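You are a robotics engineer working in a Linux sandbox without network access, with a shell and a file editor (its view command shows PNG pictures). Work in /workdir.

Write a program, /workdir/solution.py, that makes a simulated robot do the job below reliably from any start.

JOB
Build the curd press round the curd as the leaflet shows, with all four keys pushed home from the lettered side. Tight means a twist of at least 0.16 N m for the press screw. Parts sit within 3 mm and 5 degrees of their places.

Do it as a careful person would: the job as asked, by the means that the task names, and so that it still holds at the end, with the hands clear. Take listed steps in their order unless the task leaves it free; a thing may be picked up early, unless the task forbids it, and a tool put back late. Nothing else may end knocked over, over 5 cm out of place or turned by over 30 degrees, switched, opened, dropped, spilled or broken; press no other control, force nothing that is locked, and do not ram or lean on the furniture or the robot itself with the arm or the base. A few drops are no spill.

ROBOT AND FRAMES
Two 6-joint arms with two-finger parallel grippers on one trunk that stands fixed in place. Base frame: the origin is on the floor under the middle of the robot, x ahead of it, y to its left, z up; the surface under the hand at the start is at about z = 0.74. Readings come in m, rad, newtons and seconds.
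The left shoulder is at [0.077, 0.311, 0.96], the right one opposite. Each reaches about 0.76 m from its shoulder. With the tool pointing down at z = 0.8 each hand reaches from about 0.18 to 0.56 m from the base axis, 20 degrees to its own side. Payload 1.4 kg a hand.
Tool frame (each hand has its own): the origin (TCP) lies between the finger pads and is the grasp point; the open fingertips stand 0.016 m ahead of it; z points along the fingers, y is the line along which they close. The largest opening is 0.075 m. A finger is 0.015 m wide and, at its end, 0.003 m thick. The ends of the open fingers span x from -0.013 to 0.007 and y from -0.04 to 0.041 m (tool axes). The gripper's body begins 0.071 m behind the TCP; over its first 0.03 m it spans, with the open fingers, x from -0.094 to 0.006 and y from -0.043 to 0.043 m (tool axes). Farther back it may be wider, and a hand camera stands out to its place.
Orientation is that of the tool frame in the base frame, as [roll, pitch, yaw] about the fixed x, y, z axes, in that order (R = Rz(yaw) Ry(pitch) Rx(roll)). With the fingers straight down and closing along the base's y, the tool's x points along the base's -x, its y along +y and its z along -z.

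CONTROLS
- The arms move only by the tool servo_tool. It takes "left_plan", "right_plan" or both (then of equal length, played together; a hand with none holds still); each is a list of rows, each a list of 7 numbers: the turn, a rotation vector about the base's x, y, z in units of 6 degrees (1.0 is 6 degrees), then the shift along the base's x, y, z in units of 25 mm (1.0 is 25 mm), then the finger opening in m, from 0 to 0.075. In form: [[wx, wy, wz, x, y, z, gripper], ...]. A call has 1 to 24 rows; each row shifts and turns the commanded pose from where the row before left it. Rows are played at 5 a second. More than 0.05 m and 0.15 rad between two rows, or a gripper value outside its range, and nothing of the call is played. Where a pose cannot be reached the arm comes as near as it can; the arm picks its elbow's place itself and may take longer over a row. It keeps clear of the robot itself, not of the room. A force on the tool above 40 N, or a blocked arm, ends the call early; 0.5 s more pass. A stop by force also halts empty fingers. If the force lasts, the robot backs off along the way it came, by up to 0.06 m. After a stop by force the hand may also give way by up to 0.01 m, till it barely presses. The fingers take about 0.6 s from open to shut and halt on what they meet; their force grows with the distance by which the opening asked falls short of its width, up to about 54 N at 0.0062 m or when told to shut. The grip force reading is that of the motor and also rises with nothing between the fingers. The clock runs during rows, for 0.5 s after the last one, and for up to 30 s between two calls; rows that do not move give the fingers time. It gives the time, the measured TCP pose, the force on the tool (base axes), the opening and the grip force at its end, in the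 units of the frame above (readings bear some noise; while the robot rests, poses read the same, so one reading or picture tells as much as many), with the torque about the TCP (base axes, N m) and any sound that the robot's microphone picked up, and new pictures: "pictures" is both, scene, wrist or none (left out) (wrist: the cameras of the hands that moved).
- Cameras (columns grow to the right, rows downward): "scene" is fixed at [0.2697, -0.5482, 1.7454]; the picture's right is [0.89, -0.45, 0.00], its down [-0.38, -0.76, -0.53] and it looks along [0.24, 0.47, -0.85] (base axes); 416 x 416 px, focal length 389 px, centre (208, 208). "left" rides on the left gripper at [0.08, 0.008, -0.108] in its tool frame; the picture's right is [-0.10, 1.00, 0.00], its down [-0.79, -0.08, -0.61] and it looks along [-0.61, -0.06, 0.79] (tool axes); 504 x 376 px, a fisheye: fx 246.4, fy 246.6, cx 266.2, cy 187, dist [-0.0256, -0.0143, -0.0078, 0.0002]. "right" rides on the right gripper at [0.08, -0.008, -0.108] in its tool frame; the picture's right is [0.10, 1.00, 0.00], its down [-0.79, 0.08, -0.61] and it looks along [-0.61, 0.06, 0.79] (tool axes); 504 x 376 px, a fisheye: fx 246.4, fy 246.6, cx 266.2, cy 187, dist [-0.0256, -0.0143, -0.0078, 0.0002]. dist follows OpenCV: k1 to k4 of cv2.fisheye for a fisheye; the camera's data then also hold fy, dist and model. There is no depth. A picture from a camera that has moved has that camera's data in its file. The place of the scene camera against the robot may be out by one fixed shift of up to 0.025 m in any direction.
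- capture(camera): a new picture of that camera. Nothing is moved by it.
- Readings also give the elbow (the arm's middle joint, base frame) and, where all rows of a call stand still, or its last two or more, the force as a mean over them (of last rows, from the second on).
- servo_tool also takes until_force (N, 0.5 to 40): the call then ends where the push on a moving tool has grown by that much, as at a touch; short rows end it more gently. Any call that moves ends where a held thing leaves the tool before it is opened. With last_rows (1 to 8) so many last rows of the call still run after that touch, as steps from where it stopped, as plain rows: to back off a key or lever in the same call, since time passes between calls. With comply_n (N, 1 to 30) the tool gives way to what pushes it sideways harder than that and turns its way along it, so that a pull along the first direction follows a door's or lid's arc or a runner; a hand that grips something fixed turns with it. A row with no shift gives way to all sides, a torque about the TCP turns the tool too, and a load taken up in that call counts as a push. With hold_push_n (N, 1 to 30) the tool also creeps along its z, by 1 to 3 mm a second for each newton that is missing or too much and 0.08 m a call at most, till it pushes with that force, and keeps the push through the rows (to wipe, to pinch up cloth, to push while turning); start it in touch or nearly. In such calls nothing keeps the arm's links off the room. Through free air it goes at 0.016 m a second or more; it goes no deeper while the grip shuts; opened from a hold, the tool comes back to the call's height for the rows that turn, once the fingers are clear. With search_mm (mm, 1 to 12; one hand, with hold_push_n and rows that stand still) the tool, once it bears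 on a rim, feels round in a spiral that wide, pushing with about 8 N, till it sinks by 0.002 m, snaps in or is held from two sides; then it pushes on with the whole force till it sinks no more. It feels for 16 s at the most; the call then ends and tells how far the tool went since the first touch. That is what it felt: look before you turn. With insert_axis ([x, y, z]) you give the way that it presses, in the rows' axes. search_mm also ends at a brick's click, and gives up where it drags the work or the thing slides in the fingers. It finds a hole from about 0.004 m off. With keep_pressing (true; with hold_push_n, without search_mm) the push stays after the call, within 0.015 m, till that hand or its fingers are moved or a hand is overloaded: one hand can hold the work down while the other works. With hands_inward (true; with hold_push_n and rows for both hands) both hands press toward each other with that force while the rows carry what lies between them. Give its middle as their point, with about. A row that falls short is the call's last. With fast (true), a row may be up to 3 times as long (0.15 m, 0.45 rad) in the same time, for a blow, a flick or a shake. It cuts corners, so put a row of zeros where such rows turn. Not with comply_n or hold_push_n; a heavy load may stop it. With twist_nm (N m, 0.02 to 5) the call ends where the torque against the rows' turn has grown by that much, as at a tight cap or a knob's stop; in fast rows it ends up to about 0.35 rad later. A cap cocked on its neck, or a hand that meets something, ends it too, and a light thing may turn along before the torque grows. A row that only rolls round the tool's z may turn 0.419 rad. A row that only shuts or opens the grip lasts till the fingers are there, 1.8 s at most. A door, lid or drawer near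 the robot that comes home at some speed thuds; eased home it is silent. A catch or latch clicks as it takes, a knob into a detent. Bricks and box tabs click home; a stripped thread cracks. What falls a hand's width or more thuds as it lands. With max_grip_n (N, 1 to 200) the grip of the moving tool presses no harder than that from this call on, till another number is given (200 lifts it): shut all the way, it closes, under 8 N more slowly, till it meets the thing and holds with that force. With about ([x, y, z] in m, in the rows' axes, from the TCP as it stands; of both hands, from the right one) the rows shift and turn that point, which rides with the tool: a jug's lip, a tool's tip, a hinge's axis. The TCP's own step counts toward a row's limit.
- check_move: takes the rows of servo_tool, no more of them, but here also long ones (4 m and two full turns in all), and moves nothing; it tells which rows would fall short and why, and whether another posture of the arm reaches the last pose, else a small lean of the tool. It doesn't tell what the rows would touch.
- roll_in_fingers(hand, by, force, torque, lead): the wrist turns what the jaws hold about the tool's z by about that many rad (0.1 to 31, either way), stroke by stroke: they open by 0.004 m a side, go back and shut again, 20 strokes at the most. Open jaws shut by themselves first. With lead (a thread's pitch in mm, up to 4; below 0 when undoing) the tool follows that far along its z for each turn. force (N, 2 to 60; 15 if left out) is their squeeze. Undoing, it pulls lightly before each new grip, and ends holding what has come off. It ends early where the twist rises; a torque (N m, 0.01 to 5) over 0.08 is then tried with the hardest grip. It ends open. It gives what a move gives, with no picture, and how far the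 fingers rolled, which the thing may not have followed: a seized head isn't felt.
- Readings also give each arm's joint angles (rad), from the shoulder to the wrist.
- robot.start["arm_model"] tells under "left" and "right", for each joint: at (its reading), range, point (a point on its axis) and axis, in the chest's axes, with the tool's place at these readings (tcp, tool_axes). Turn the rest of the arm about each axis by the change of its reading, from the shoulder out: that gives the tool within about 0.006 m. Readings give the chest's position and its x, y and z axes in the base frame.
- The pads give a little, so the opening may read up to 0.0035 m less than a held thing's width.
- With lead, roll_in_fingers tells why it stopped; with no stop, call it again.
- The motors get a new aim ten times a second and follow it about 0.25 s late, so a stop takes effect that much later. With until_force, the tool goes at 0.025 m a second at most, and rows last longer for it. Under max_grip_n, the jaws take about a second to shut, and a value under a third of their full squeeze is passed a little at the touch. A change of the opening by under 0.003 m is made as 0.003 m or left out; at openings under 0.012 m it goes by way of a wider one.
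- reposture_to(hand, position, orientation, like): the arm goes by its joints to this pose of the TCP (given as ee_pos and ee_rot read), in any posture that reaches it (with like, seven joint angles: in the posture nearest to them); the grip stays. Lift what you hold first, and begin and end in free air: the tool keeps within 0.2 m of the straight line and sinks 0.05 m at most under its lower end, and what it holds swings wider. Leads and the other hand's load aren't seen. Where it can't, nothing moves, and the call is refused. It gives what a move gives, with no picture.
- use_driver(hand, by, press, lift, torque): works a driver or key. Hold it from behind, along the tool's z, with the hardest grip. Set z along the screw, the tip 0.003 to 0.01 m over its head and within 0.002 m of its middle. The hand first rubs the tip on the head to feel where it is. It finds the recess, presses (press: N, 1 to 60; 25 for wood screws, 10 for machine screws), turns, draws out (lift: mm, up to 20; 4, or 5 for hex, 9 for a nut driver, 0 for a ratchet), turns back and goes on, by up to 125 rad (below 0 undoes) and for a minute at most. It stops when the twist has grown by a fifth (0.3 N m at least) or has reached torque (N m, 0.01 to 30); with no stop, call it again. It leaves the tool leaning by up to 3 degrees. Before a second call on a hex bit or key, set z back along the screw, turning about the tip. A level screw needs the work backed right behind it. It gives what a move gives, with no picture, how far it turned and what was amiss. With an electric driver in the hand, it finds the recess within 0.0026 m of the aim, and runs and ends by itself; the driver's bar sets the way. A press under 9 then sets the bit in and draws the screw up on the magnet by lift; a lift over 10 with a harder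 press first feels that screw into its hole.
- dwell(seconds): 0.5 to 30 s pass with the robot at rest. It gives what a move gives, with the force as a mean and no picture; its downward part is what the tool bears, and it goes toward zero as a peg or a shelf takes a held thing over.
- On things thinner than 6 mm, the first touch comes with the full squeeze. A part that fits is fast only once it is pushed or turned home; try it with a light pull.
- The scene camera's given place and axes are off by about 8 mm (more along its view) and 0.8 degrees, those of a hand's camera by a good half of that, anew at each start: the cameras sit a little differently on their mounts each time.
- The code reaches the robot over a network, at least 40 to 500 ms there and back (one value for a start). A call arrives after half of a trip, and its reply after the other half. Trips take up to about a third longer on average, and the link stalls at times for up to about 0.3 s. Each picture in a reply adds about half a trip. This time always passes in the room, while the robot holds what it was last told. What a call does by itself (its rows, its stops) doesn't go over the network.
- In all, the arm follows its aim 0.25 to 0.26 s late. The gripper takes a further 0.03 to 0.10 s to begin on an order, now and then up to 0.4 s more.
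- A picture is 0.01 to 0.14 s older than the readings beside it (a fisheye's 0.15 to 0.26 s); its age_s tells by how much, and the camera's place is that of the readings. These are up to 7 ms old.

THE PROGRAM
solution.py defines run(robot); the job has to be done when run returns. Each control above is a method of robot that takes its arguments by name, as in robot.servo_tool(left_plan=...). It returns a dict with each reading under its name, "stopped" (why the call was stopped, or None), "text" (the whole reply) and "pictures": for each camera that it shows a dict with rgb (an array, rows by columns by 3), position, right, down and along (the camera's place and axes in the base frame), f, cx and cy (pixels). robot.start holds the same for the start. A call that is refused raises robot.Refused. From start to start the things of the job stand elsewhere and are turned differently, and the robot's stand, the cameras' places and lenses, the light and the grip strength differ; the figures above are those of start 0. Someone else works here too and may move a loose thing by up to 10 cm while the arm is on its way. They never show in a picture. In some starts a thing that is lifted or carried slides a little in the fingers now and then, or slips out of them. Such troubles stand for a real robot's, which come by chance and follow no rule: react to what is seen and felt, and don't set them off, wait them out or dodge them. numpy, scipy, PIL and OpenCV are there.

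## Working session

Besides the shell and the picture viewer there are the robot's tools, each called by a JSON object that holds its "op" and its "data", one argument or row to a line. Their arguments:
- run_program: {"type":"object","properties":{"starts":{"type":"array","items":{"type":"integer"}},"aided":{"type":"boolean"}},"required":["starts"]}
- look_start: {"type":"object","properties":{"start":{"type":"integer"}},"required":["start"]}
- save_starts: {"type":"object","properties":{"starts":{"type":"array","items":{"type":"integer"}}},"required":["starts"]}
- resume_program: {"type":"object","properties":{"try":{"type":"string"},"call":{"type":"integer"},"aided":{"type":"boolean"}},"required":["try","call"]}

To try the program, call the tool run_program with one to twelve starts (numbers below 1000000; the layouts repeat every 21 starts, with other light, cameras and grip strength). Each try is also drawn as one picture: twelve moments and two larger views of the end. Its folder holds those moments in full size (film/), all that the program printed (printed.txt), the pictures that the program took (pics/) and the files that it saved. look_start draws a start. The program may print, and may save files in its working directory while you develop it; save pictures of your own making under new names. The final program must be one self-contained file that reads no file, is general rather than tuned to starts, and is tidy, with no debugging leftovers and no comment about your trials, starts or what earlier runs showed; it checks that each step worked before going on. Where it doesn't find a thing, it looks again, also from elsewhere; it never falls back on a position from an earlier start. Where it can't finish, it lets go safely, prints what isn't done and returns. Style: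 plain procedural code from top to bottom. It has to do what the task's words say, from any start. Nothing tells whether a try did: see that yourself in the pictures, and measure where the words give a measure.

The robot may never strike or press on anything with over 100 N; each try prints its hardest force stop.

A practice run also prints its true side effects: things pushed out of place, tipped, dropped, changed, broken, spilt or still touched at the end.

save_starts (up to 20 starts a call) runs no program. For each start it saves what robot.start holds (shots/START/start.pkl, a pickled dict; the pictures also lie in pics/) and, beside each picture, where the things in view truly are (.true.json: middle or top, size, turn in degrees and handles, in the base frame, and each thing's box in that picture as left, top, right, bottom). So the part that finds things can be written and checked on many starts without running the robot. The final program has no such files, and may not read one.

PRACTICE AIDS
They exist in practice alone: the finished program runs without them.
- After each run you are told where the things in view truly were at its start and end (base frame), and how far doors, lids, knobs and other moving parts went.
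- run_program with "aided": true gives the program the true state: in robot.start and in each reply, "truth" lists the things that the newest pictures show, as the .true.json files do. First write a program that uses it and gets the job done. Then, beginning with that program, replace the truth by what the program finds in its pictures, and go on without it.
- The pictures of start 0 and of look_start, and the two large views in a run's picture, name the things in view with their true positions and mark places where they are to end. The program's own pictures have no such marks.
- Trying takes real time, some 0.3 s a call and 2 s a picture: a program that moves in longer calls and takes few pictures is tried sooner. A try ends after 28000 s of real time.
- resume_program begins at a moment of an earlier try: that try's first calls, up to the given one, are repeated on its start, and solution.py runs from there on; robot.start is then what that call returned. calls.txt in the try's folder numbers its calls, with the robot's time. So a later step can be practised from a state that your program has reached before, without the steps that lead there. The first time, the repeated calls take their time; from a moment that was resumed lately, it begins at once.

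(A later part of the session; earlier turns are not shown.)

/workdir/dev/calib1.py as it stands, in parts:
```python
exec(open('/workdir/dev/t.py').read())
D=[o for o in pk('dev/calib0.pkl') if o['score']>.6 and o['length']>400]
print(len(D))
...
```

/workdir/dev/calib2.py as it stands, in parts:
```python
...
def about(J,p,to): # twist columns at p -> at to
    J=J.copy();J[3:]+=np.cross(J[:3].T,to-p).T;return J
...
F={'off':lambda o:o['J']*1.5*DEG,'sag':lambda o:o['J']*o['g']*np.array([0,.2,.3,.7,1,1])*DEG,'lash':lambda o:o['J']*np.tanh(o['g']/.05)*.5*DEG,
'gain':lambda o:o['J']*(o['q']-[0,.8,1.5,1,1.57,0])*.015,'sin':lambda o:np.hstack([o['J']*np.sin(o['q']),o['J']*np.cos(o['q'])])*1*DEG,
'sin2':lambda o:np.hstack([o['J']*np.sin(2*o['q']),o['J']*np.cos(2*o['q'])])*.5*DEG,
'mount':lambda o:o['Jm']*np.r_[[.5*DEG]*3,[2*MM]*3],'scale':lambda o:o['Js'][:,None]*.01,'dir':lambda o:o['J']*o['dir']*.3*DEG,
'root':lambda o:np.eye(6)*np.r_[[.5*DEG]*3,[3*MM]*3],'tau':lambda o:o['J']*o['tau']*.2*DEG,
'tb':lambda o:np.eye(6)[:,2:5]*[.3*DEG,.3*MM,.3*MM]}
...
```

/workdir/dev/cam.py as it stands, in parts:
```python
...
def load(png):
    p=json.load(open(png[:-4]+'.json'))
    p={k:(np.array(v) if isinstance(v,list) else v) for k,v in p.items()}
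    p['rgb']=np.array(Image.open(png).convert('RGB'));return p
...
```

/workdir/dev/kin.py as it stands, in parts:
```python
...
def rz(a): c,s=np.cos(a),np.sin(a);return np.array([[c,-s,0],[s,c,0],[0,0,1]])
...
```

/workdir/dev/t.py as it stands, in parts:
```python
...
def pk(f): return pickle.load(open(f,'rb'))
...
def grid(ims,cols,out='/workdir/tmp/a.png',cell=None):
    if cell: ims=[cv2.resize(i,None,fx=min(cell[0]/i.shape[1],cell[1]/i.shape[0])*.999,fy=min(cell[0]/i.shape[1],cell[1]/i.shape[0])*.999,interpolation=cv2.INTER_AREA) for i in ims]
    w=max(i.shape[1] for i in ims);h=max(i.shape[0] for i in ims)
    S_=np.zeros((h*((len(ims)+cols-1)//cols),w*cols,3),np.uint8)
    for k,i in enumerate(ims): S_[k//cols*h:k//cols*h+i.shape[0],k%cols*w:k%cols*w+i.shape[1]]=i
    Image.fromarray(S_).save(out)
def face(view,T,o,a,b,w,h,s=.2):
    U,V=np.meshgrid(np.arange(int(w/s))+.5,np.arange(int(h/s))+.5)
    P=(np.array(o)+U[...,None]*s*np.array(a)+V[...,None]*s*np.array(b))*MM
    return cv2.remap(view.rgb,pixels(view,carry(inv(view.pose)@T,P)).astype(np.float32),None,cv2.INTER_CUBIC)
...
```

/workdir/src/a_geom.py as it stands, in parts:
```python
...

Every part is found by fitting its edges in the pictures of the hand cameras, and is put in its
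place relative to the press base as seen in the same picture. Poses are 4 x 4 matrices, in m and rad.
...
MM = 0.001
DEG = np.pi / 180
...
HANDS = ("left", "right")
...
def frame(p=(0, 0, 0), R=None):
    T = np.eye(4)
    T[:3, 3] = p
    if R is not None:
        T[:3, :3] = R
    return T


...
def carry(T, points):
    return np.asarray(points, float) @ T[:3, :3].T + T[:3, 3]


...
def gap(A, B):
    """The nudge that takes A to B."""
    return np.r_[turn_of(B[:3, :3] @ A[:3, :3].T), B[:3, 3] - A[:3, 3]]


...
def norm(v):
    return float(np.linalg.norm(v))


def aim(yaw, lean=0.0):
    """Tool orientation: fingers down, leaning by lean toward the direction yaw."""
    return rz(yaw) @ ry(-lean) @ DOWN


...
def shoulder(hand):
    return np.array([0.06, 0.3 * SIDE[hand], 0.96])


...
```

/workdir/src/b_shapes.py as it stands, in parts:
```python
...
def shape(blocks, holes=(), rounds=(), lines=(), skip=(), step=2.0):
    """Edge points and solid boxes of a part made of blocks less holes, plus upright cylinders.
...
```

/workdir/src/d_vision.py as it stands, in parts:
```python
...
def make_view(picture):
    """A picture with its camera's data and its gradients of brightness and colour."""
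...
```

```bash
cd /workdir; sed -i 's/^if 1:/if __name__=="__main__":/; s/^__name__=.x.;exec(open(.\/workdir\/dev\/calib1.py.).read())/_n=__name__;__name__="x";exec(open("\/workdir\/dev\/calib1.py").read());__name__=_n/' dev/calib2.py; cat > dev/calib3.py <<'E'
__name__='y';exec(open('/workdir/dev/calib2.py').read())
def mir(o): return np.array([SIDE[o['h']],1,SIDE[o['h']],1,SIDE[o['h']],1.])
def rootJ(o): return about(np.eye(6),shoulder(o['h']),o['obj'][:3,3])
def headJ(o):
    R=rz(-SIDE[o['h']]*o['q'][0]);return about(np.kron(np.eye(2),R),shoulder(o['h']),o['obj'][:3,3])
S={'root':lambda o:rootJ(o)*mir(o)*U,'head':lambda o:headJ(o)*mir(o)*U,'sag':lambda o:o['J']*o['g']*DEG,'mount':lambda o:o['Jm']*mir(o)*U,'scale':lambda o:o['Js'][:,None]*.01,
 'lash':lambda o:o['J']*np.tanh(o['g']/.05)*DEG,'dir':lambda o:o['J']*o['dir']*DEG,'cam':lambda o:o['Jc']*U,'obj':lambda o:np.eye(6)*mir(o)*U}
F['root']=lambda o:rootJ(o)*np.r_[[.3*DEG]*3,[1.5*MM]*3]
F['sag']=lambda o:o['J']*o['g']*np.array([0,.02,.04,.2,.3,.3])*DEG
def ev2(sh,own,show=False):
    As=[np.vstack([o['W']@np.hstack([S[n](o) for n in sh]) for o in O])*2 for O in G]
    Ao=[np.vstack([o['W']@np.hstack([F[n](o) for n in own+['tb']]) for o in O]) for O in G]
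    from scipy.linalg import block_diag
    A=np.hstack([np.vstack(As),block_diag(*Ao)]);OO=sum(G,[]);b=np.concatenate([o['W']@o['e'] for o in OO]);w=np.ones(len(b))
    for _ in range(6):
        H=A.T@(A*w[:,None])+np.eye(A.shape[1]);x=np.linalg.solve(H,A.T@(w*b));r=b-A@x;w=1/(1+r*r/6)
    L=(6*np.log(1+r*r/6)).sum()+x@x+np.linalg.slogdet(H)[1]
    E=[np.linalg.solve(o['W'],r[6*i:6*i+6])/U for i,o in enumerate(OO)]
    print(sh,own,round(L),np.round(np.median(np.abs(E),0)*1.48,2),np.round(np.percentile(np.abs(E),90,0),2))
    if show:
        k=0
        for n in sh:
            m=S[n](OO[0]).shape[1];print(n,np.round(2*x[k:k+m],2),np.round(2*np.sqrt(np.diag(np.linalg.inv(H)))[k:k+m],2));k+=m
        print(np.round(x[k:].reshape(12,-1)[:,:-3],1))
    return L
cur=[]
for it in range(4):
    sc={n:ev2(cur+[n],['off']) for n in S if n not in cur};cur.append(min(sc,key=sc.get));print()
for n in F:
    if n not in('off','tb'): ev2(cur,['off',n])
ev2(cur,['off'],True)
E
python3 dev/calib3.py
```

```text
136
['root'] ['off'] 1506 [0.22 0.27 0.21 1.26 1.69 1.29] [0.31 0.48 0.48 2.39 4.08 2.72]
['head'] ['off'] 1685 [0.29 0.28 0.22 1.6  1.78 2.08] [0.46 0.65 0.46 2.64 3.84 3.66]
['sag'] ['off'] 1719 [0.25 0.41 0.19 1.26 1.83 1.25] [0.48 0.64 0.49 2.23 4.11 3.28]
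['mount'] ['off'] 1712 [0.33 0.31 0.21 1.34 1.86 1.55] [0.51 0.69 0.47 2.59 3.96 3.19]
['scale'] ['off'] 1884 [0.38 0.3  0.19 2.01 1.73 2.47] [0.57 0.68 0.51 3.72 3.8  4.24]
['lash'] ['off'] 1845 [0.31 0.33 0.19 1.74 1.82 2.03] [0.54 0.71 0.49 2.8  4.1  3.81]
['dir'] ['off'] 1896 [0.35 0.35 0.16 1.87 1.77 2.16] [0.56 0.68 0.45 3.73 4.07 3.8 ]
['cam'] ['off'] 1725 [0.32 0.34 0.2  1.35 1.88 1.52] [0.46 0.73 0.51 2.77 3.99 3.45]
['obj'] ['off'] 1514 [0.21 0.26 0.22 1.28 1.69 1.28] [0.31 0.49 0.49 2.4  4.08 2.69]

['root', 'head'] ['off'] 1495 [0.22 0.28 0.21 1.3  1.65 1.19] [0.3  0.5  0.47 2.47 3.9  2.66]
['root', 'sag'] ['off'] 1496 [0.2  0.27 0.19 1.12 1.57 1.08] [0.32 0.5  0.43 2.01 3.73 2.58]
['root', 'mount'] ['off'] 1488 [0.22 0.27 0.2  1.17 1.51 1.16] [0.32 0.5  0.43 2.32 3.87 2.62]
['root', 'scale'] ['off'] 1486 [0.21 0.26 0.22 1.3  1.56 1.22] [0.3  0.49 0.48 2.3  3.71 2.63]
['root', 'lash'] ['off'] 1522 [0.22 0.24 0.21 1.13 1.64 1.16] [0.31 0.49 0.46 2.22 4.03 2.71]
['root', 'dir'] ['off'] 1520 [0.22 0.25 0.21 1.15 1.55 1.26] [0.32 0.49 0.44 2.13 3.74 2.81]
['root', 'cam'] ['off'] 1491 [0.22 0.3  0.21 1.2  1.54 1.15] [0.31 0.48 0.44 2.28 3.91 2.62]
['root', 'obj'] ['off'] 1518 [0.22 0.27 0.21 1.22 1.67 1.28] [0.31 0.48 0.48 2.39 4.06 2.71]

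['root', 'scale', 'head'] ['off'] 1493 [0.22 0.27 0.21 1.27 1.56 1.25] [0.3  0.5  0.47 2.33 3.65 2.61]
['root', 'scale', 'sag'] ['off'] 1478 [0.19 0.26 0.2  1.15 1.59 1.05] [0.32 0.51 0.43 1.94 3.33 2.59]
['root', 'scale', 'mount'] ['off'] 1486 [0.21 0.27 0.21 1.17 1.41 1.13] [0.29 0.5  0.43 2.18 3.52 2.59]
['root', 'scale', 'lash'] ['off'] 1500 [0.2  0.25 0.21 1.27 1.53 1.23] [0.3  0.51 0.46 2.26 3.67 2.68]
['root', 'scale', 'dir'] ['off'] 1498 [0.21 0.25 0.21 1.1  1.51 1.23] [0.32 0.53 0.43 2.11 3.28 2.76]
['root', 'scale', 'cam'] ['off'] 1488 [0.21 0.3  0.21 1.14 1.35 1.13] [0.31 0.5  0.44 2.06 3.54 2.62]
['root', 'scale', 'obj'] ['off'] 1495 [0.22 0.26 0.22 1.26 1.61 1.2 ] [0.3  0.49 0.48 2.27 3.68 2.64]

['root', 'scale', 'sag', 'head'] ['off'] 1490 [0.19 0.26 0.2  1.15 1.55 1.03] [0.33 0.5  0.45 1.98 3.39 2.62]
['root', 'scale', 'sag', 'mount'] ['off'] 1492 [0.22 0.27 0.19 1.06 1.52 1.07] [0.32 0.49 0.42 1.89 3.3  2.59]
['root', 'scale', 'sag', 'lash'] ['off'] 1497 [0.19 0.26 0.2  1.15 1.58 1.08] [0.33 0.51 0.43 1.99 3.41 2.67]
['root', 'scale', 'sag', 'dir'] ['off'] 1501 [0.2  0.26 0.17 0.98 1.31 1.05] [0.33 0.52 0.4  2.06 3.63 2.39]
['root', 'scale', 'sag', 'cam'] ['off'] 1492 [0.2  0.29 0.2  1.08 1.54 1.06] [0.34 0.47 0.42 1.91 3.29 2.59]
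['root', 'scale', 'sag', 'obj'] ['off'] 1489 [0.19 0.25 0.2  1.12 1.6  1.05] [0.32 0.51 0.43 1.98 3.39 2.59]

['root', 'scale', 'sag', 'obj'] ['off', 'sag'] 1490 [0.2  0.25 0.2  1.12 1.53 0.98] [0.3  0.52 0.43 1.92 3.39 2.31]
['root', 'scale', 'sag', 'obj'] ['off', 'lash'] 1550 [0.19 0.25 0.2  1.08 1.44 1.02] [0.34 0.49 0.42 1.87 3.41 2.53]
['root', 'scale', 'sag', 'obj'] ['off', 'gain'] 1499 [0.21 0.26 0.22 0.87 1.1  0.84] [0.33 0.54 0.39 1.54 1.96 2.1 ]
['root', 'scale', 'sag', 'obj'] ['off', 'sin'] 1535 [0.21 0.26 0.22 0.83 1.04 0.82] [0.32 0.52 0.36 1.47 2.05 2.2 ]
['root', 'scale', 'sag', 'obj'] ['off', 'sin2'] 1544 [0.22 0.26 0.22 0.85 1.   0.75] [0.32 0.55 0.38 1.46 1.89 1.98]
['root', 'scale', 'sag', 'obj'] ['off', 'mount'] 1436 [0.16 0.25 0.19 0.91 1.33 0.86] [0.33 0.49 0.43 1.54 3.13 1.58]
['root', 'scale', 'sag', 'obj'] ['off', 'scale'] 1372 [0.21 0.29 0.19 1.08 1.21 0.93] [0.33 0.52 0.42 1.9  2.17 1.78]
['root', 'scale', 'sag', 'obj'] ['off', 'dir'] 1642 [0.18 0.26 0.18 0.84 1.25 0.97] [0.34 0.5  0.42 1.84 3.12 2.79]
['root', 'scale', 'sag', 'obj'] ['off', 'root'] 1280 [0.19 0.22 0.18 0.81 1.24 0.75] [0.3  0.46 0.39 1.47 2.06 1.67]
['root', 'scale', 'sag', 'obj'] ['off', 'tau'] 1568 [0.19 0.24 0.2  0.94 1.36 0.93] [0.33 0.49 0.44 1.76 3.23 2.53]
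['root', 'scale', 'sag', 'obj'] ['off'] 1489 [0.19 0.25 0.2  1.12 1.6  1.05] [0.32 0.51 0.43 1.98 3.39 2.59]
root [ 0.41 -0.73 -0.09 -0.54  0.5   1.48] [0.46 0.39 0.47 1.61 1.76 1.9 ]
scale [0.52] [0.09]
sag [0.   0.03 0.14 0.25 0.54 0.33] [2.   0.01 0.07 0.1  0.18 1.93]
obj [-0.1  -0.08  0.22 -0.54  0.5   1.48] [0.45 0.39 0.24 1.61 1.76 1.9 ]
[[ 0.1 -0.5  0.5 -1.2  0.   0.5]
 [ 0.   0.4 -0.8  0.3  0.7  2.3]
 [ 0.7 -0.5  0.5 -1.4  1.2 -0.8]
 [ 0.2 -1.4  1.9 -2.8 -0.6 -0.9]
 [-0.5  0.3 -0.6  0.3 -1.1 -0.2]
 [ 0.3  0.6 -1.   0.4  0.8 -0.4]
 [-0.1  0.8 -1.6  1.   0.3 -0.1]
 [-0.5  1.6 -2.5  2.2  0.1  2.2]
 [ 0.3 -1.8  2.2 -3.1  0.2  0.2]
 [ 0.1 -0.6  0.5 -1.2 -0.   0.5]
 [-0.4  0.5 -0.9  0.6 -0.5  1.1]
 [-0.2  1.  -1.6  0.9  0.1 -1.2]]
```

```bash
cd /workdir; cat > dev/x1.py <<'E'
exec(open('/workdir/dev/t.py').read())
D=pk('dev/calib0.pkl');ims=[]
for s in (1,5,6,13):
  row=[]
  for h in ('left','right'):
    o=[o for o in D if o['s']==s and o['h']==h and o['k']==1][0]
    r=pk(f'runs/006_start{s}/r001.pkl');v=make_view(r['pictures'][h]);v.pose=o['TB']@inv(o['seen'])
    y0=.62 if h=='left' else 0
    im=face(v,np.eye(4),[700,y0*1000,750],-Y,-X,620,520,1.25).copy()
    for x in range(200,701,100): cv2.line(im,(0,int((700-x)/1.25)),(12,int((700-x)/1.25)),(255,0,0),1)
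    for t in r['truth']:
        c=t['centre'];cv2.circle(im,(int((y0-c[1])*800),int((.7-c[0])*800)),2,(255,0,255),-1)
    ims.append(im)
grid(ims,4)
for s in range(20):
    T={}
    for f in glob.glob(f'shots/{s}/**/*.true.json',recursive=True):
        d=json.load(open(f));d=d if isinstance(d,list) else d.get('things',d)
        for t in d: T[(t['name'],tuple(t['centre']))]=t
    out=[]
    for ref,names in (('grooved board',('grooved board','end board')),('long key',('long key','short key','press upright'))):
        L=sorted([t for (n,c),t in T.items() if n==ref],key=lambda t:t['centre'][0] if ref[0]=='g' else -t['centre'][1])
        F=frame(L[0]['centre'],rz((L[0]['yaw']+90)*DEG));out.append(f"@{L[0]['centre'][0]:.3f},{L[0]['centre'][1]:.3f},{L[0]['yaw']+90:.0f}")
        out+=[str(tuple(int(x) for x in np.round(carry(inv(F),c)[:2]*1000))).replace(' ','') for n0 in names for (n,c) in sorted(T) if n==n0]
    print(s,*out)
E
python3 dev/x1.py; head -c 1500 runs/005_start0/printed.txt; ls runs/005_start0
```

```text
0 @0.491,0.408,3 (0,0) (55,0) (1,-155) (55,-155) @0.368,-0.167,-7 (0,-50) (0,0) (-23,-150) (-23,-100) (75,-78) (127,-79)
1 @0.535,0.450,0 (0,0) (55,0) (0,-155) (55,-155) @0.425,-0.126,-13 (0,-50) (0,0) (-23,-150) (-23,-101) (75,-79) (127,-78)
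2 @0.555,0.317,-5 (0,0) (55,0) (0,-156) (55,-156) @0.443,-0.273,-9 (0,-51) (0,0) (-24,-151) (-24,-100) (74,-79) (127,-79)
3 @0.535,0.400,0 (0,0) (55,0) (0,-155) (55,-155) @0.435,-0.194,-7 (0,-49) (0,0) (-23,-150) (-23,-100) (75,-79) (127,-79)
4 @0.555,0.351,1 (0,0) (55,0) (0,-155) (55,-155) @0.422,-0.219,-2 (0,-50) (0,0) (-24,-150) (-24,-100) (75,-79) (127,-80)
5 @0.537,0.306,-3 (0,0) (55,0) (0,-155) (55,-155) @0.408,-0.227,-9 (0,-50) (0,0) (-23,-150) (-23,-100) (75,-79) (127,-79)
6 @0.535,0.300,0 (0,0) (55,0) (0,-155) (55,-155) @0.432,-0.280,-6 (0,-49) (0,0) (-22,-150) (-23,-100) (76,-79) (128,-78)
7 @0.487,0.412,-2 (0,0) (55,0) (-1,-155) (54,-155) @0.347,-0.149,-2 (0,-50) (0,0) (-25,-150) (-25,-100) (74,-79) (126,-80)
8 @0.484,0.356,3 (0,0) (55,0) (0,-155) (55,-155) @0.375,-0.223,1 (0,0) (0,-50) (-23,-101) (-22,-151) (76,-78) (128,-78)
9 @0.535,0.350,0 (0,0) (55,0) (0,-155) (55,-155) @0.404,-0.232,-3 (0,-49) (0,0) (-23,-149) (-23,-99) (74,-78) (126,-78)
10 @0.535,0.350,0 (0,0) (55,0) (0,-155) (55,-155) @0.411,-0.210,-3 (1,-50) (0,0) (-22,-149) (-23,-99) (75,-78) (127,-78)
11 @0.535,0.300,0 (0,0) (55,0) (0,-155) (55,-155) @0.432,-0.253,-14 (0,-49) (0,0) (-24,-149) (-24,-100) (75,-78) (127,-79)
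12 @0.473,0.405,-6 (0,0) (55,0) (0,-155) (55,-155) @0.348,-0.182,2 (0,0) (0,-50) (-23,-100) (-22,-150) (75,-79) (127,-78)
13 @0.485,0.400,0 (0,0) (55,0) (0,-155) (55,-155) @0.358,-0.160,0 (0,-50) (0,0) (-23,-150) (-23,-100) (75,-79) (127,-79)
14 @0.521,0.409,4 (0,0) (55,0) (0,-155) (55,-155) @0.408,-0.160,0 (0,-50) (0,0) (-23,-150) (-23,-100) (75,-79) (127,-79)
15 @0.529,0.365,2 (0,0) (55,0) (0,-155) (55,-155) @0.384,-0.243,10 (0,0) (-1,-51) (-24,-100) (-24,-150) (74,-80) (126,-80)
16 @0.484,0.357,1 (0,0) (55,0) (0,-155) (55,-155) @0.344,-0.196,1 (0,0) (1,-50) (-22,-100) (-22,-150) (76,-78) (128,-78)
17 @0.554,0.298,2 (0,0) (55,0) (0,-155) (55,-155) @0.416,-0.279,-2 (0,-50) (0,0) (-23,-150) (-23,-100) (75,-78) (127,-79)
18 @0.574,0.445,0 (0,0) (55,0) (0,-155) (55,-155) @0.463,-0.122,-7 (0,-50) (0,0) (-22,-150) (-23,-101) (75,-78) (127,-78)
19 @0.490,0.346,-1 (0,0) (55,1) (1,-155) (56,-154) @0.345,-0.232,8 (0,0) (0,-50) (-23,-101) (-23,-150) (75,-79) (127,-79)
goto right [ 0.42 -0.1   0.88] err mm [-1.5  0.3 -0.3] deg [-0.19 -0.07 -0.31] F [-9.7, -4.9, -2.0] q [0.496, 0.77, 0.0, 1.159, 1.213, 1.574, 0.152]
[1, 0, 0] (0, 0, 0) -> [1.6 0.6 1.5] [ 0.2  -0.23  0.  ] F [-2.8, -2.2, -0.9] [ -2.   1.   0. -11.   3.   0.  -2.]
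[1, 0, 0] (0, 0, 0) -> [0.1 0.1 0. ] [0. 0. 0.] F [-3.2, -0.4, 0.4] [0. 0. 0. 0. 0. 0. 0.]
[1, 0, 0] (0, 0, 0) -> [1.7 1.  0.4] [ 0.04 -0.11 -0.  ] F [-2.7, -0.7, 0.3] [  0.   9.   0. -14.   6.   0.   0.]
[1, 0, 0] (0, 0, 0) -> [ 1.3 -0.9 -0.3] [-0.09  0.09 -0.  ] F [-5.2, -0.9, -0.7] [-2.  4.  0. -8.  5.  0. -3.]
[1, 0, 0] (0, 0, 0) -> [ 1.4  1.  -0.6] [0.05 0.02 0.11] F [-8.5, -3.7, -0.9] [ -2.   8.   0. -12.   2.   0.   0.]
[-1, 0, 0] (0, 0, 0) -> [-0.1  0.   0.3] [ 0.04 -0.11 -0.  ] F [0.0, 0.7, -0.4] [ 2. -1.  0.  1.  0.  0.  0.]
[-1, 0, 0] (0, 0, 0) -> [-2.5 -1.4 -2.4] [-0.3  0.5 -0. ] F [2.4, 1.4, -0.2] [ 0.  0.  0. 12. -2.  0.  0.]
[-1, 0, 0] (0, 0, 0) -> [-1.  -0.7 -0.9] [ 0.05  0.2  -0.  ] F [9.7, 5.9, 1.5] [-2. -2.  0.  7. -2. -3. -2.]
[-1, 0, 0] (0, 0, 0) -> [-1.2 -0.2  0.3] [-0.04  0.11  0.11] F [2.8, 2.0, 0.0] [ 2. -4.  0.  6.  0.  0.  0.]
[-1, 0, 0] (0, 0, 0) -> [-0.1 -0.3 -0.2] [-0.    0.   -0.11] F [9.7, 6.8, 0.1] [ 0. -1.  0.  5. -3.  0.  0.]
[3, 0, 0] (0, 0, 0) -> [1.7 0.1 1.4] [ 0.1  -0.27  0.11] F [-1.8, 0.0, -1.6] [-3.  0.  0. -9.  3.  0. -4.]
[3, 0, 0] (0, 0, 0) -> [3.6 1.7 2.4] [ 0.35 -0.6   0.  ] F [-3.0, -0.5, -0.4] [  0.   5.   0. -21.   4.   0.   2.]
[-3, 0, 0] (0, 0, 0) -> [-2.3 -0.4 -1.8calls.txt
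film
film.png
pics
printed.txt
solution.py
```

View /workdir/tmp/a.png

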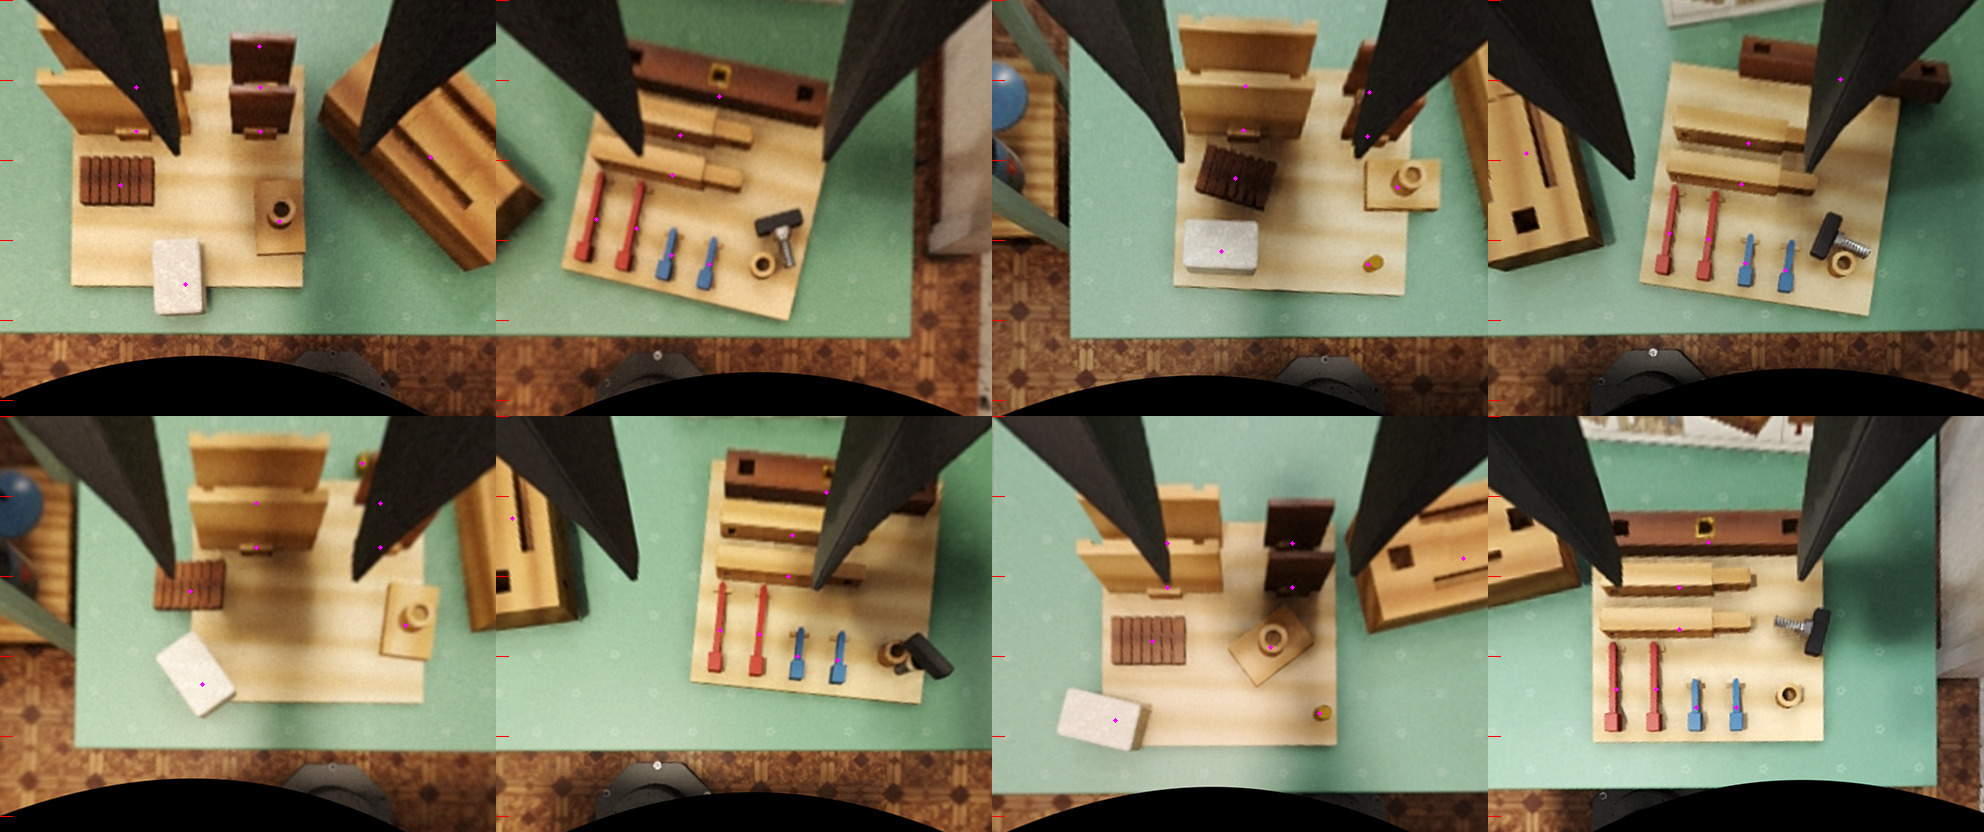

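```bash
cd /workdir; cat > dev/x1.py <<'E'
exec(open('/workdir/dev/t.py').read())
ims=[]
for s in range(20):
    p=pk(f'shots/{s}/start.pkl')['pictures']['scene'];print(s,np.round(p['position'],2),np.round(p['along'],2),end=' | ')
    ims.append(np.asarray(p['rgb'],np.uint8))
grid(ims,5)
E
python3 dev/x1.py
```

```text
0 [ 0.27 -0.55  1.75] [ 0.24  0.47 -0.85] | 1 [-0.03  0.94  2.28] [ 0.26 -0.51 -0.82] | 2 [-0.32  0.71  1.75] [ 0.54 -0.51 -0.67] | 3 [ 0.45 -0.83  1.51] [ 0.01  0.74 -0.67] | 4 [ 0.26 -1.05  1.82] [ 0.19  0.7  -0.69] | 5 [-0.03  0.41  1.73] [ 0.44 -0.41 -0.8 ] | 6 [ 0.01 -0.51  1.75] [ 0.43  0.34 -0.84] | 7 [ 0.22 -0.77  1.52] [ 0.25  0.71 -0.66] | 8 [-0.07 -0.65  2.01] [ 0.38  0.41 -0.83] | 9 [-0.34 -0.9   2.28] [ 0.45  0.46 -0.76] | 10 [ 0.1  -0.77  2.04] [ 0.32  0.46 -0.83] | 11 [ 0.06 -0.59  1.74] [ 0.41  0.41 -0.81] | 12 [0.03 0.49 1.7 ] [ 0.35 -0.41 -0.84] | 13 [-0.38  1.04  2.14] [ 0.43 -0.55 -0.72] | 14 [0.25 0.78 1.5 ] [ 0.17 -0.69 -0.71] | 15 [-0.07 -0.97  2.3 ] [ 0.33  0.51 -0.8 ] | 16 [0.15 0.22 1.87] [ 0.28 -0.22 -0.94] | 17 [ 0.29 -0.34  1.85] [ 0.21  0.19 -0.96] | 18 [0.42 0.79 1.5 ] [ 0.05 -0.69 -0.72] | 19 [-0.03 -0.44  1.7 ] [ 0.44  0.34 -0.83] | 
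```

View /workdir/tmp/a.png

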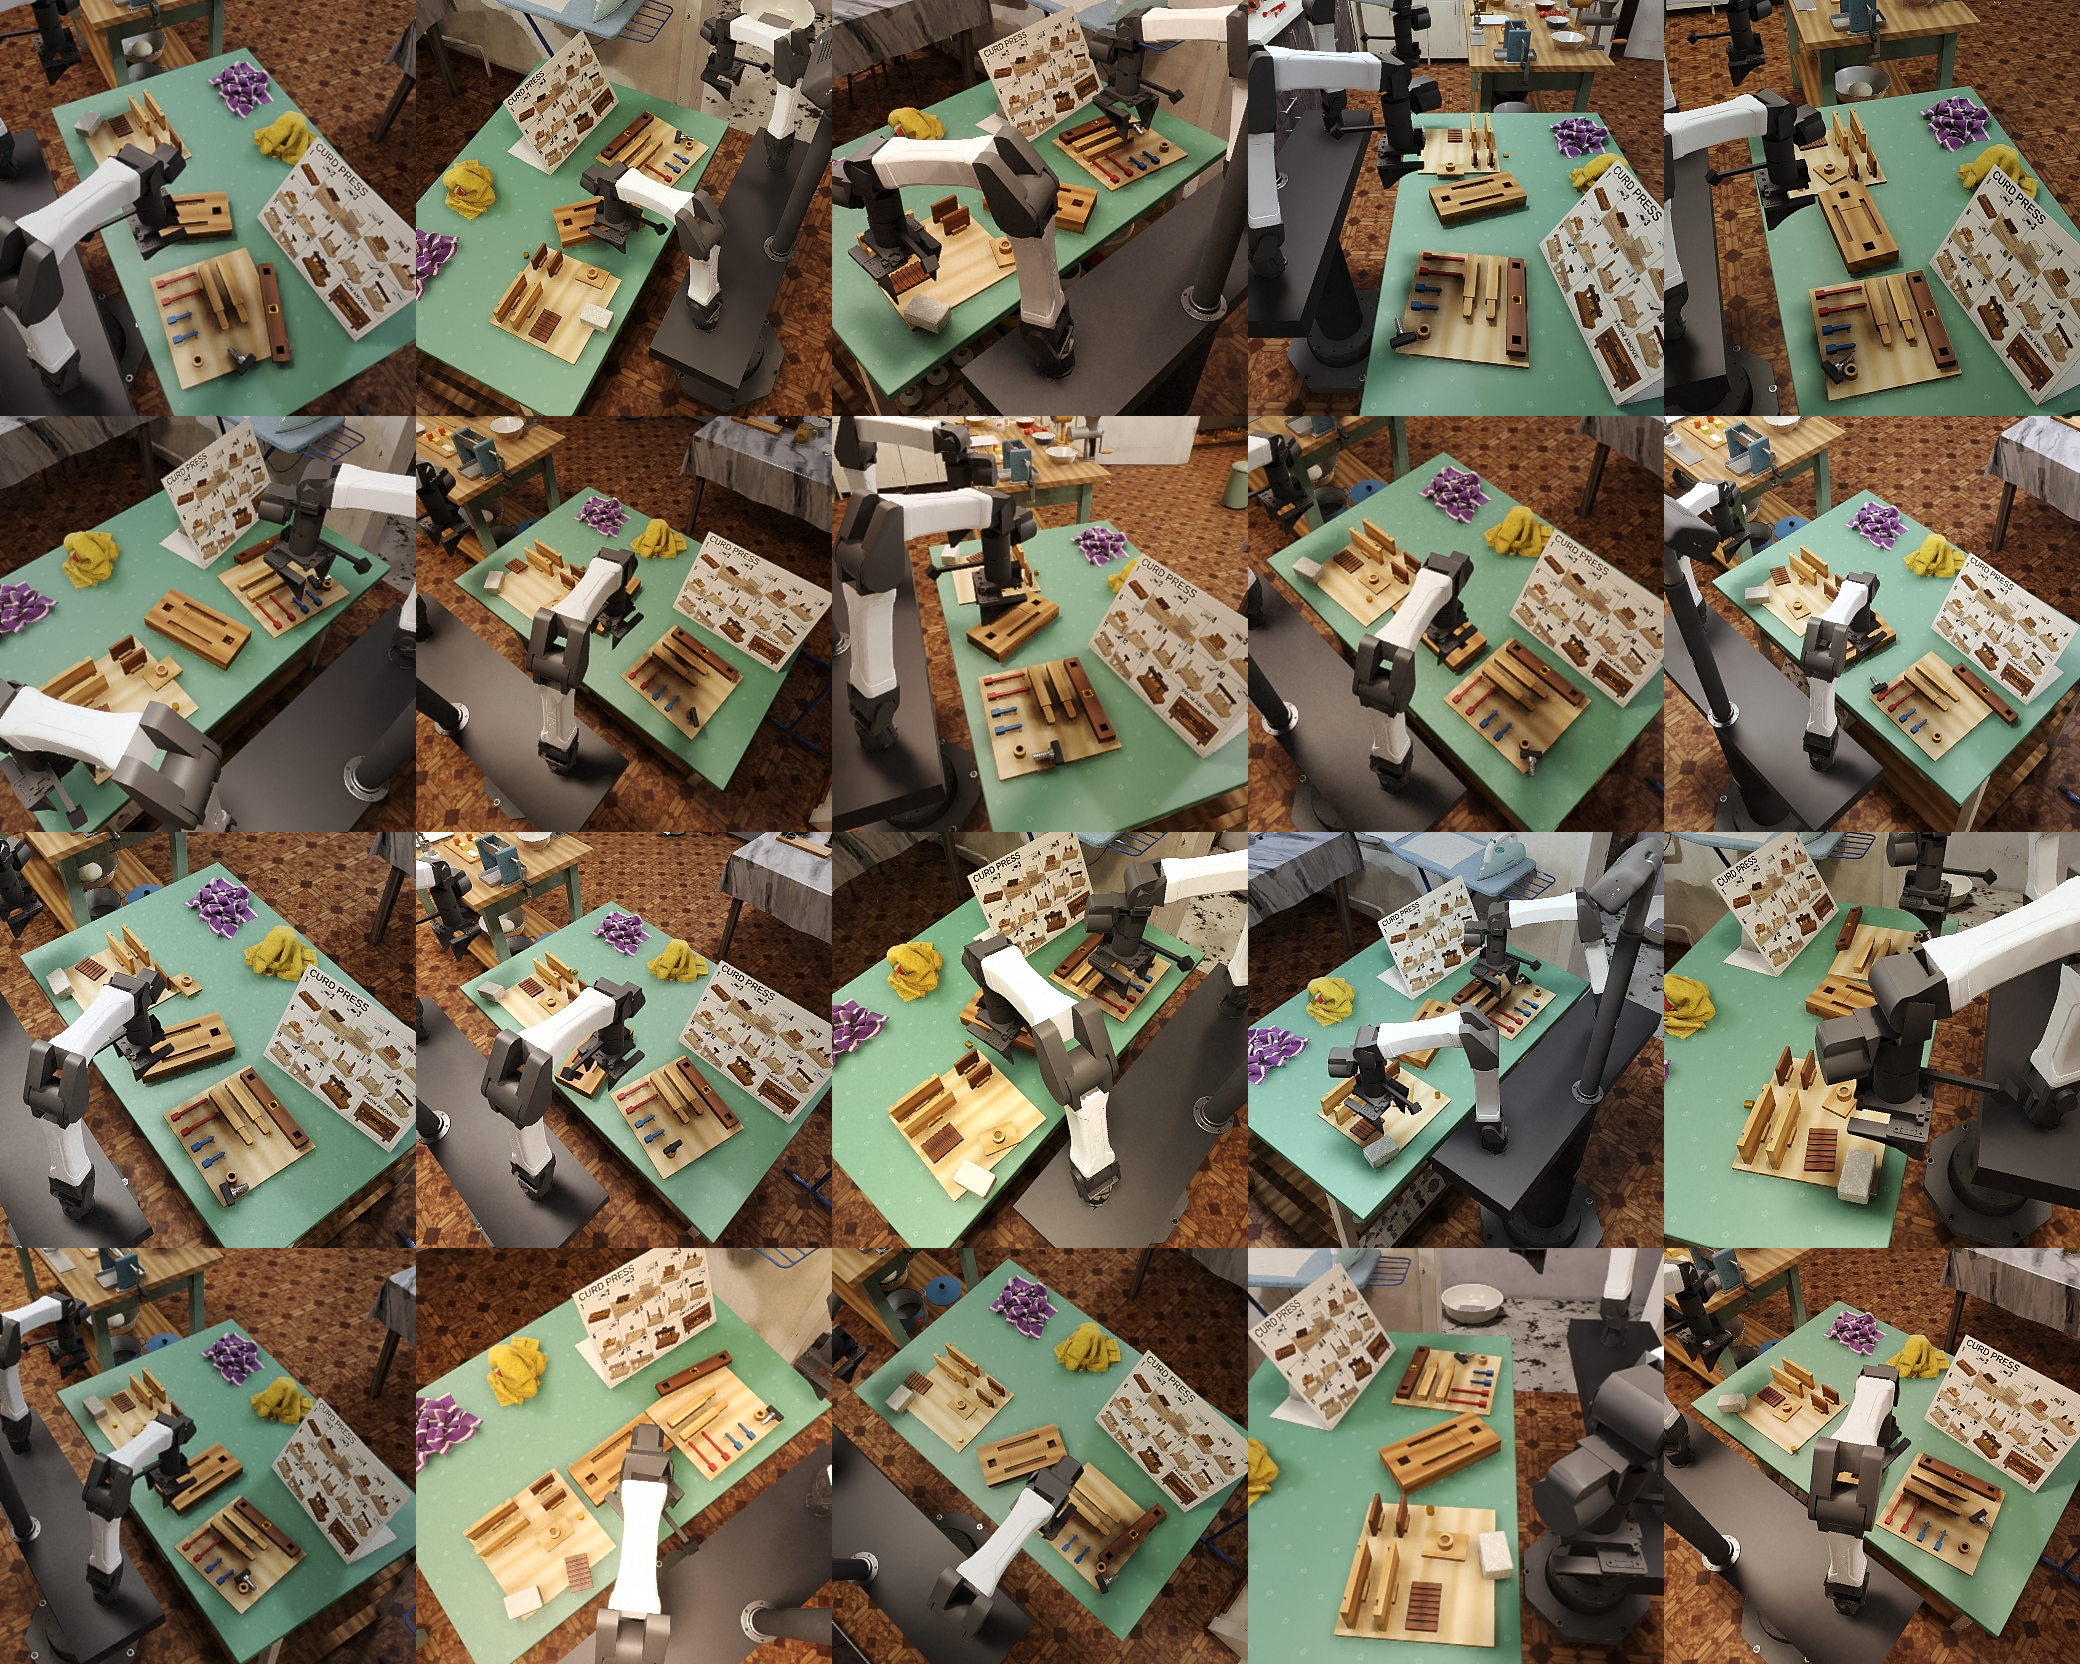

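```bash
cd /workdir; cat > dev/exp1.py <<'E'

import os,pickle,time
LOG=[]
class S: pass
def read_pose(r,h): return frame(r[h+'_ee_pos'],Rotation.from_euler('xyz',r[h+'_ee_rot']).as_matrix())
def rows(d,g,n=None,hold=0):
    n=n or max(1,int(np.ceil(max(norm(d[3:])/.04,norm(d[:3])/.12))))
    return [[float(x) for x in np.r_[d[:3]/n/(6*DEG),d[3:]/n/.025,g]]]*n+[[0,0,0,0,0,0,g]]*hold
def call(tag='',**kw):
    S.last=S.robot.servo_tool(**kw);LOG.append((tag,kw,S.last));return S.last
def go(goals,g=.075,**kw):
    D={h:gap(read_pose(S.last,h),T) for h,T in goals.items()}
    n=min(23,max(len(rows(d,g)) for d in D.values()))
    r=call('go',**{h+'_plan':rows(d,g,n,1) for h,d in D.items()},**kw)
    if r['stopped']: print(r['stopped'])
def run(robot):
    S.robot=robot;S.last=robot.start;s=int(os.getcwd().split('start')[-1]);rng=np.random.default_rng(s)
    if s==0:
        go({'left':frame([.35,.3,.98],aim(0)),'right':frame([.35,-.3,.98],aim(0))},pictures='wrist')
        for yaw,lean,g in ((0,0,.075),(90,0,.075),(45,0,.02),(130,0,.075),(-45,0,.075),(0,45,.075)):
            go({'right':frame([.33,-.14,.9],aim(yaw*DEG,lean*DEG))},g)
            go({'left':frame([.35,.03,.9],aim(-90*DEG,52*DEG))} ,pictures='wrist')
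        go({'left':frame([.35,.3,.98],aim(0))});go({'right':frame([.3,-.1,.9],aim(0))})
        for z,lean in ((.77,0),(.77,30),(.85,30),(.95,0),(.95,30)):
            for x in (.3,.27,.24,.21,.18,.15):
                for y in (-.1,.05):
                    d=gap(read_pose(S.last,'right'),frame([x,y,z],aim(0,lean*DEG)))
                    LOG.append((('check',z,lean,x,y),None,robot.check_move(right_plan=rows(d,.075,1))))
    if s in (1,3):
        go({'left':frame([.42,.1,.88],aim(-20*DEG,10*DEG)),'right':frame([.36,-.14,.9],aim(10*DEG,30*DEG))})
        for k in range(70):
            kw={}
            for h in HANDS:
                size=rng.choice([.5,1,2,4,10]);d=rng.normal(size=6)*np.r_[[.25*DEG]*3,[.6*MM]*3]*size
                if k%2: d=-prev[h]*rng.uniform(.3,1.2)+.3*d
                kw[h]=d
            prev=kw
            if s==1 or k%2==0: call('small',**{h+'_plan':rows(d,.075,1) for h,d in kw.items()})
            else:
                amp=np.r_[.5*DEG,.5*DEG,.5*DEG,2*MM,2*MM,2*MM]
                plan={}
                for h,d in kw.items():
                    pts=[np.zeros(6)]+[d+amp*a for a in (1.5,1.5,-1.2,-1.2,.9,.9,-.6,-.6,.3,.3)]+[d]
                    plan[h+'_plan']=[rows(b-a,.075,1)[0] for a,b in zip(pts,pts[1:])]
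                call('dither',**plan)
    if s==2:
        go({'right':frame([.33,-.12,.85],aim(0))},0);go({'right':frame([.33,-.12,.775],aim(0))},0)
        def show(t,r): print(t,r['right_ee_pos'],r['right_ee_rot'],r['right_contact_force'],r.get('right_mean force'),round(r['time'],1),r['stopped'])
        for k in range(16): show('down2',call('d',right_plan=rows(np.r_[0,0,0,0,0,-2*MM],0,1)))
        show('up',call('u',right_plan=rows(np.r_[0,0,0,0,0,30*MM],0,2)))
        for f in (3,6,12):
            r=call('uf',right_plan=rows(np.r_[0,0,0,0,0,-40*MM],0,8),until_force=f);show(('until',f),r)
            show('zero',call('z',right_plan=rows(np.zeros(6),0,2)))
            show('up',call('u',right_plan=rows(np.r_[0,0,0,0,0,12*MM],0,2)))
        for f in (2,5,10):
            r=call('hp',right_plan=rows(np.zeros(6),0,12),hold_push_n=f);show(('hold',f),r)
            show('zero',call('z',right_plan=rows(np.zeros(6),0,2)))
            show('up',call('u',right_plan=rows(np.r_[0,0,0,0,0,12*MM],0,2)))
        r=call('s',right_plan=rows(np.zeros(6),0,3),hold_push_n=10,search_mm=3,insert_axis=[0,0,-1]);show('search',r)
        show('up',call('u',right_plan=rows(np.r_[0,0,0,0,0,12*MM],0,2)))
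        try: r=call('s',right_plan=rows(np.zeros(6),0,8),hold_push_n=6,insert_axis=[.5,0,-.87]);show('axis',r)
        except robot.Refused as e: print(e)
        show('up',call('u',right_plan=rows(np.r_[0,0,0,0,0,50*MM],0,2)))
    pickle.dump(LOG,open('log.pkl','wb'))
E
cat src/a_geom.py dev/exp1.py > solution.py; python3 -c "import solution"
```

```text
(no output)
```

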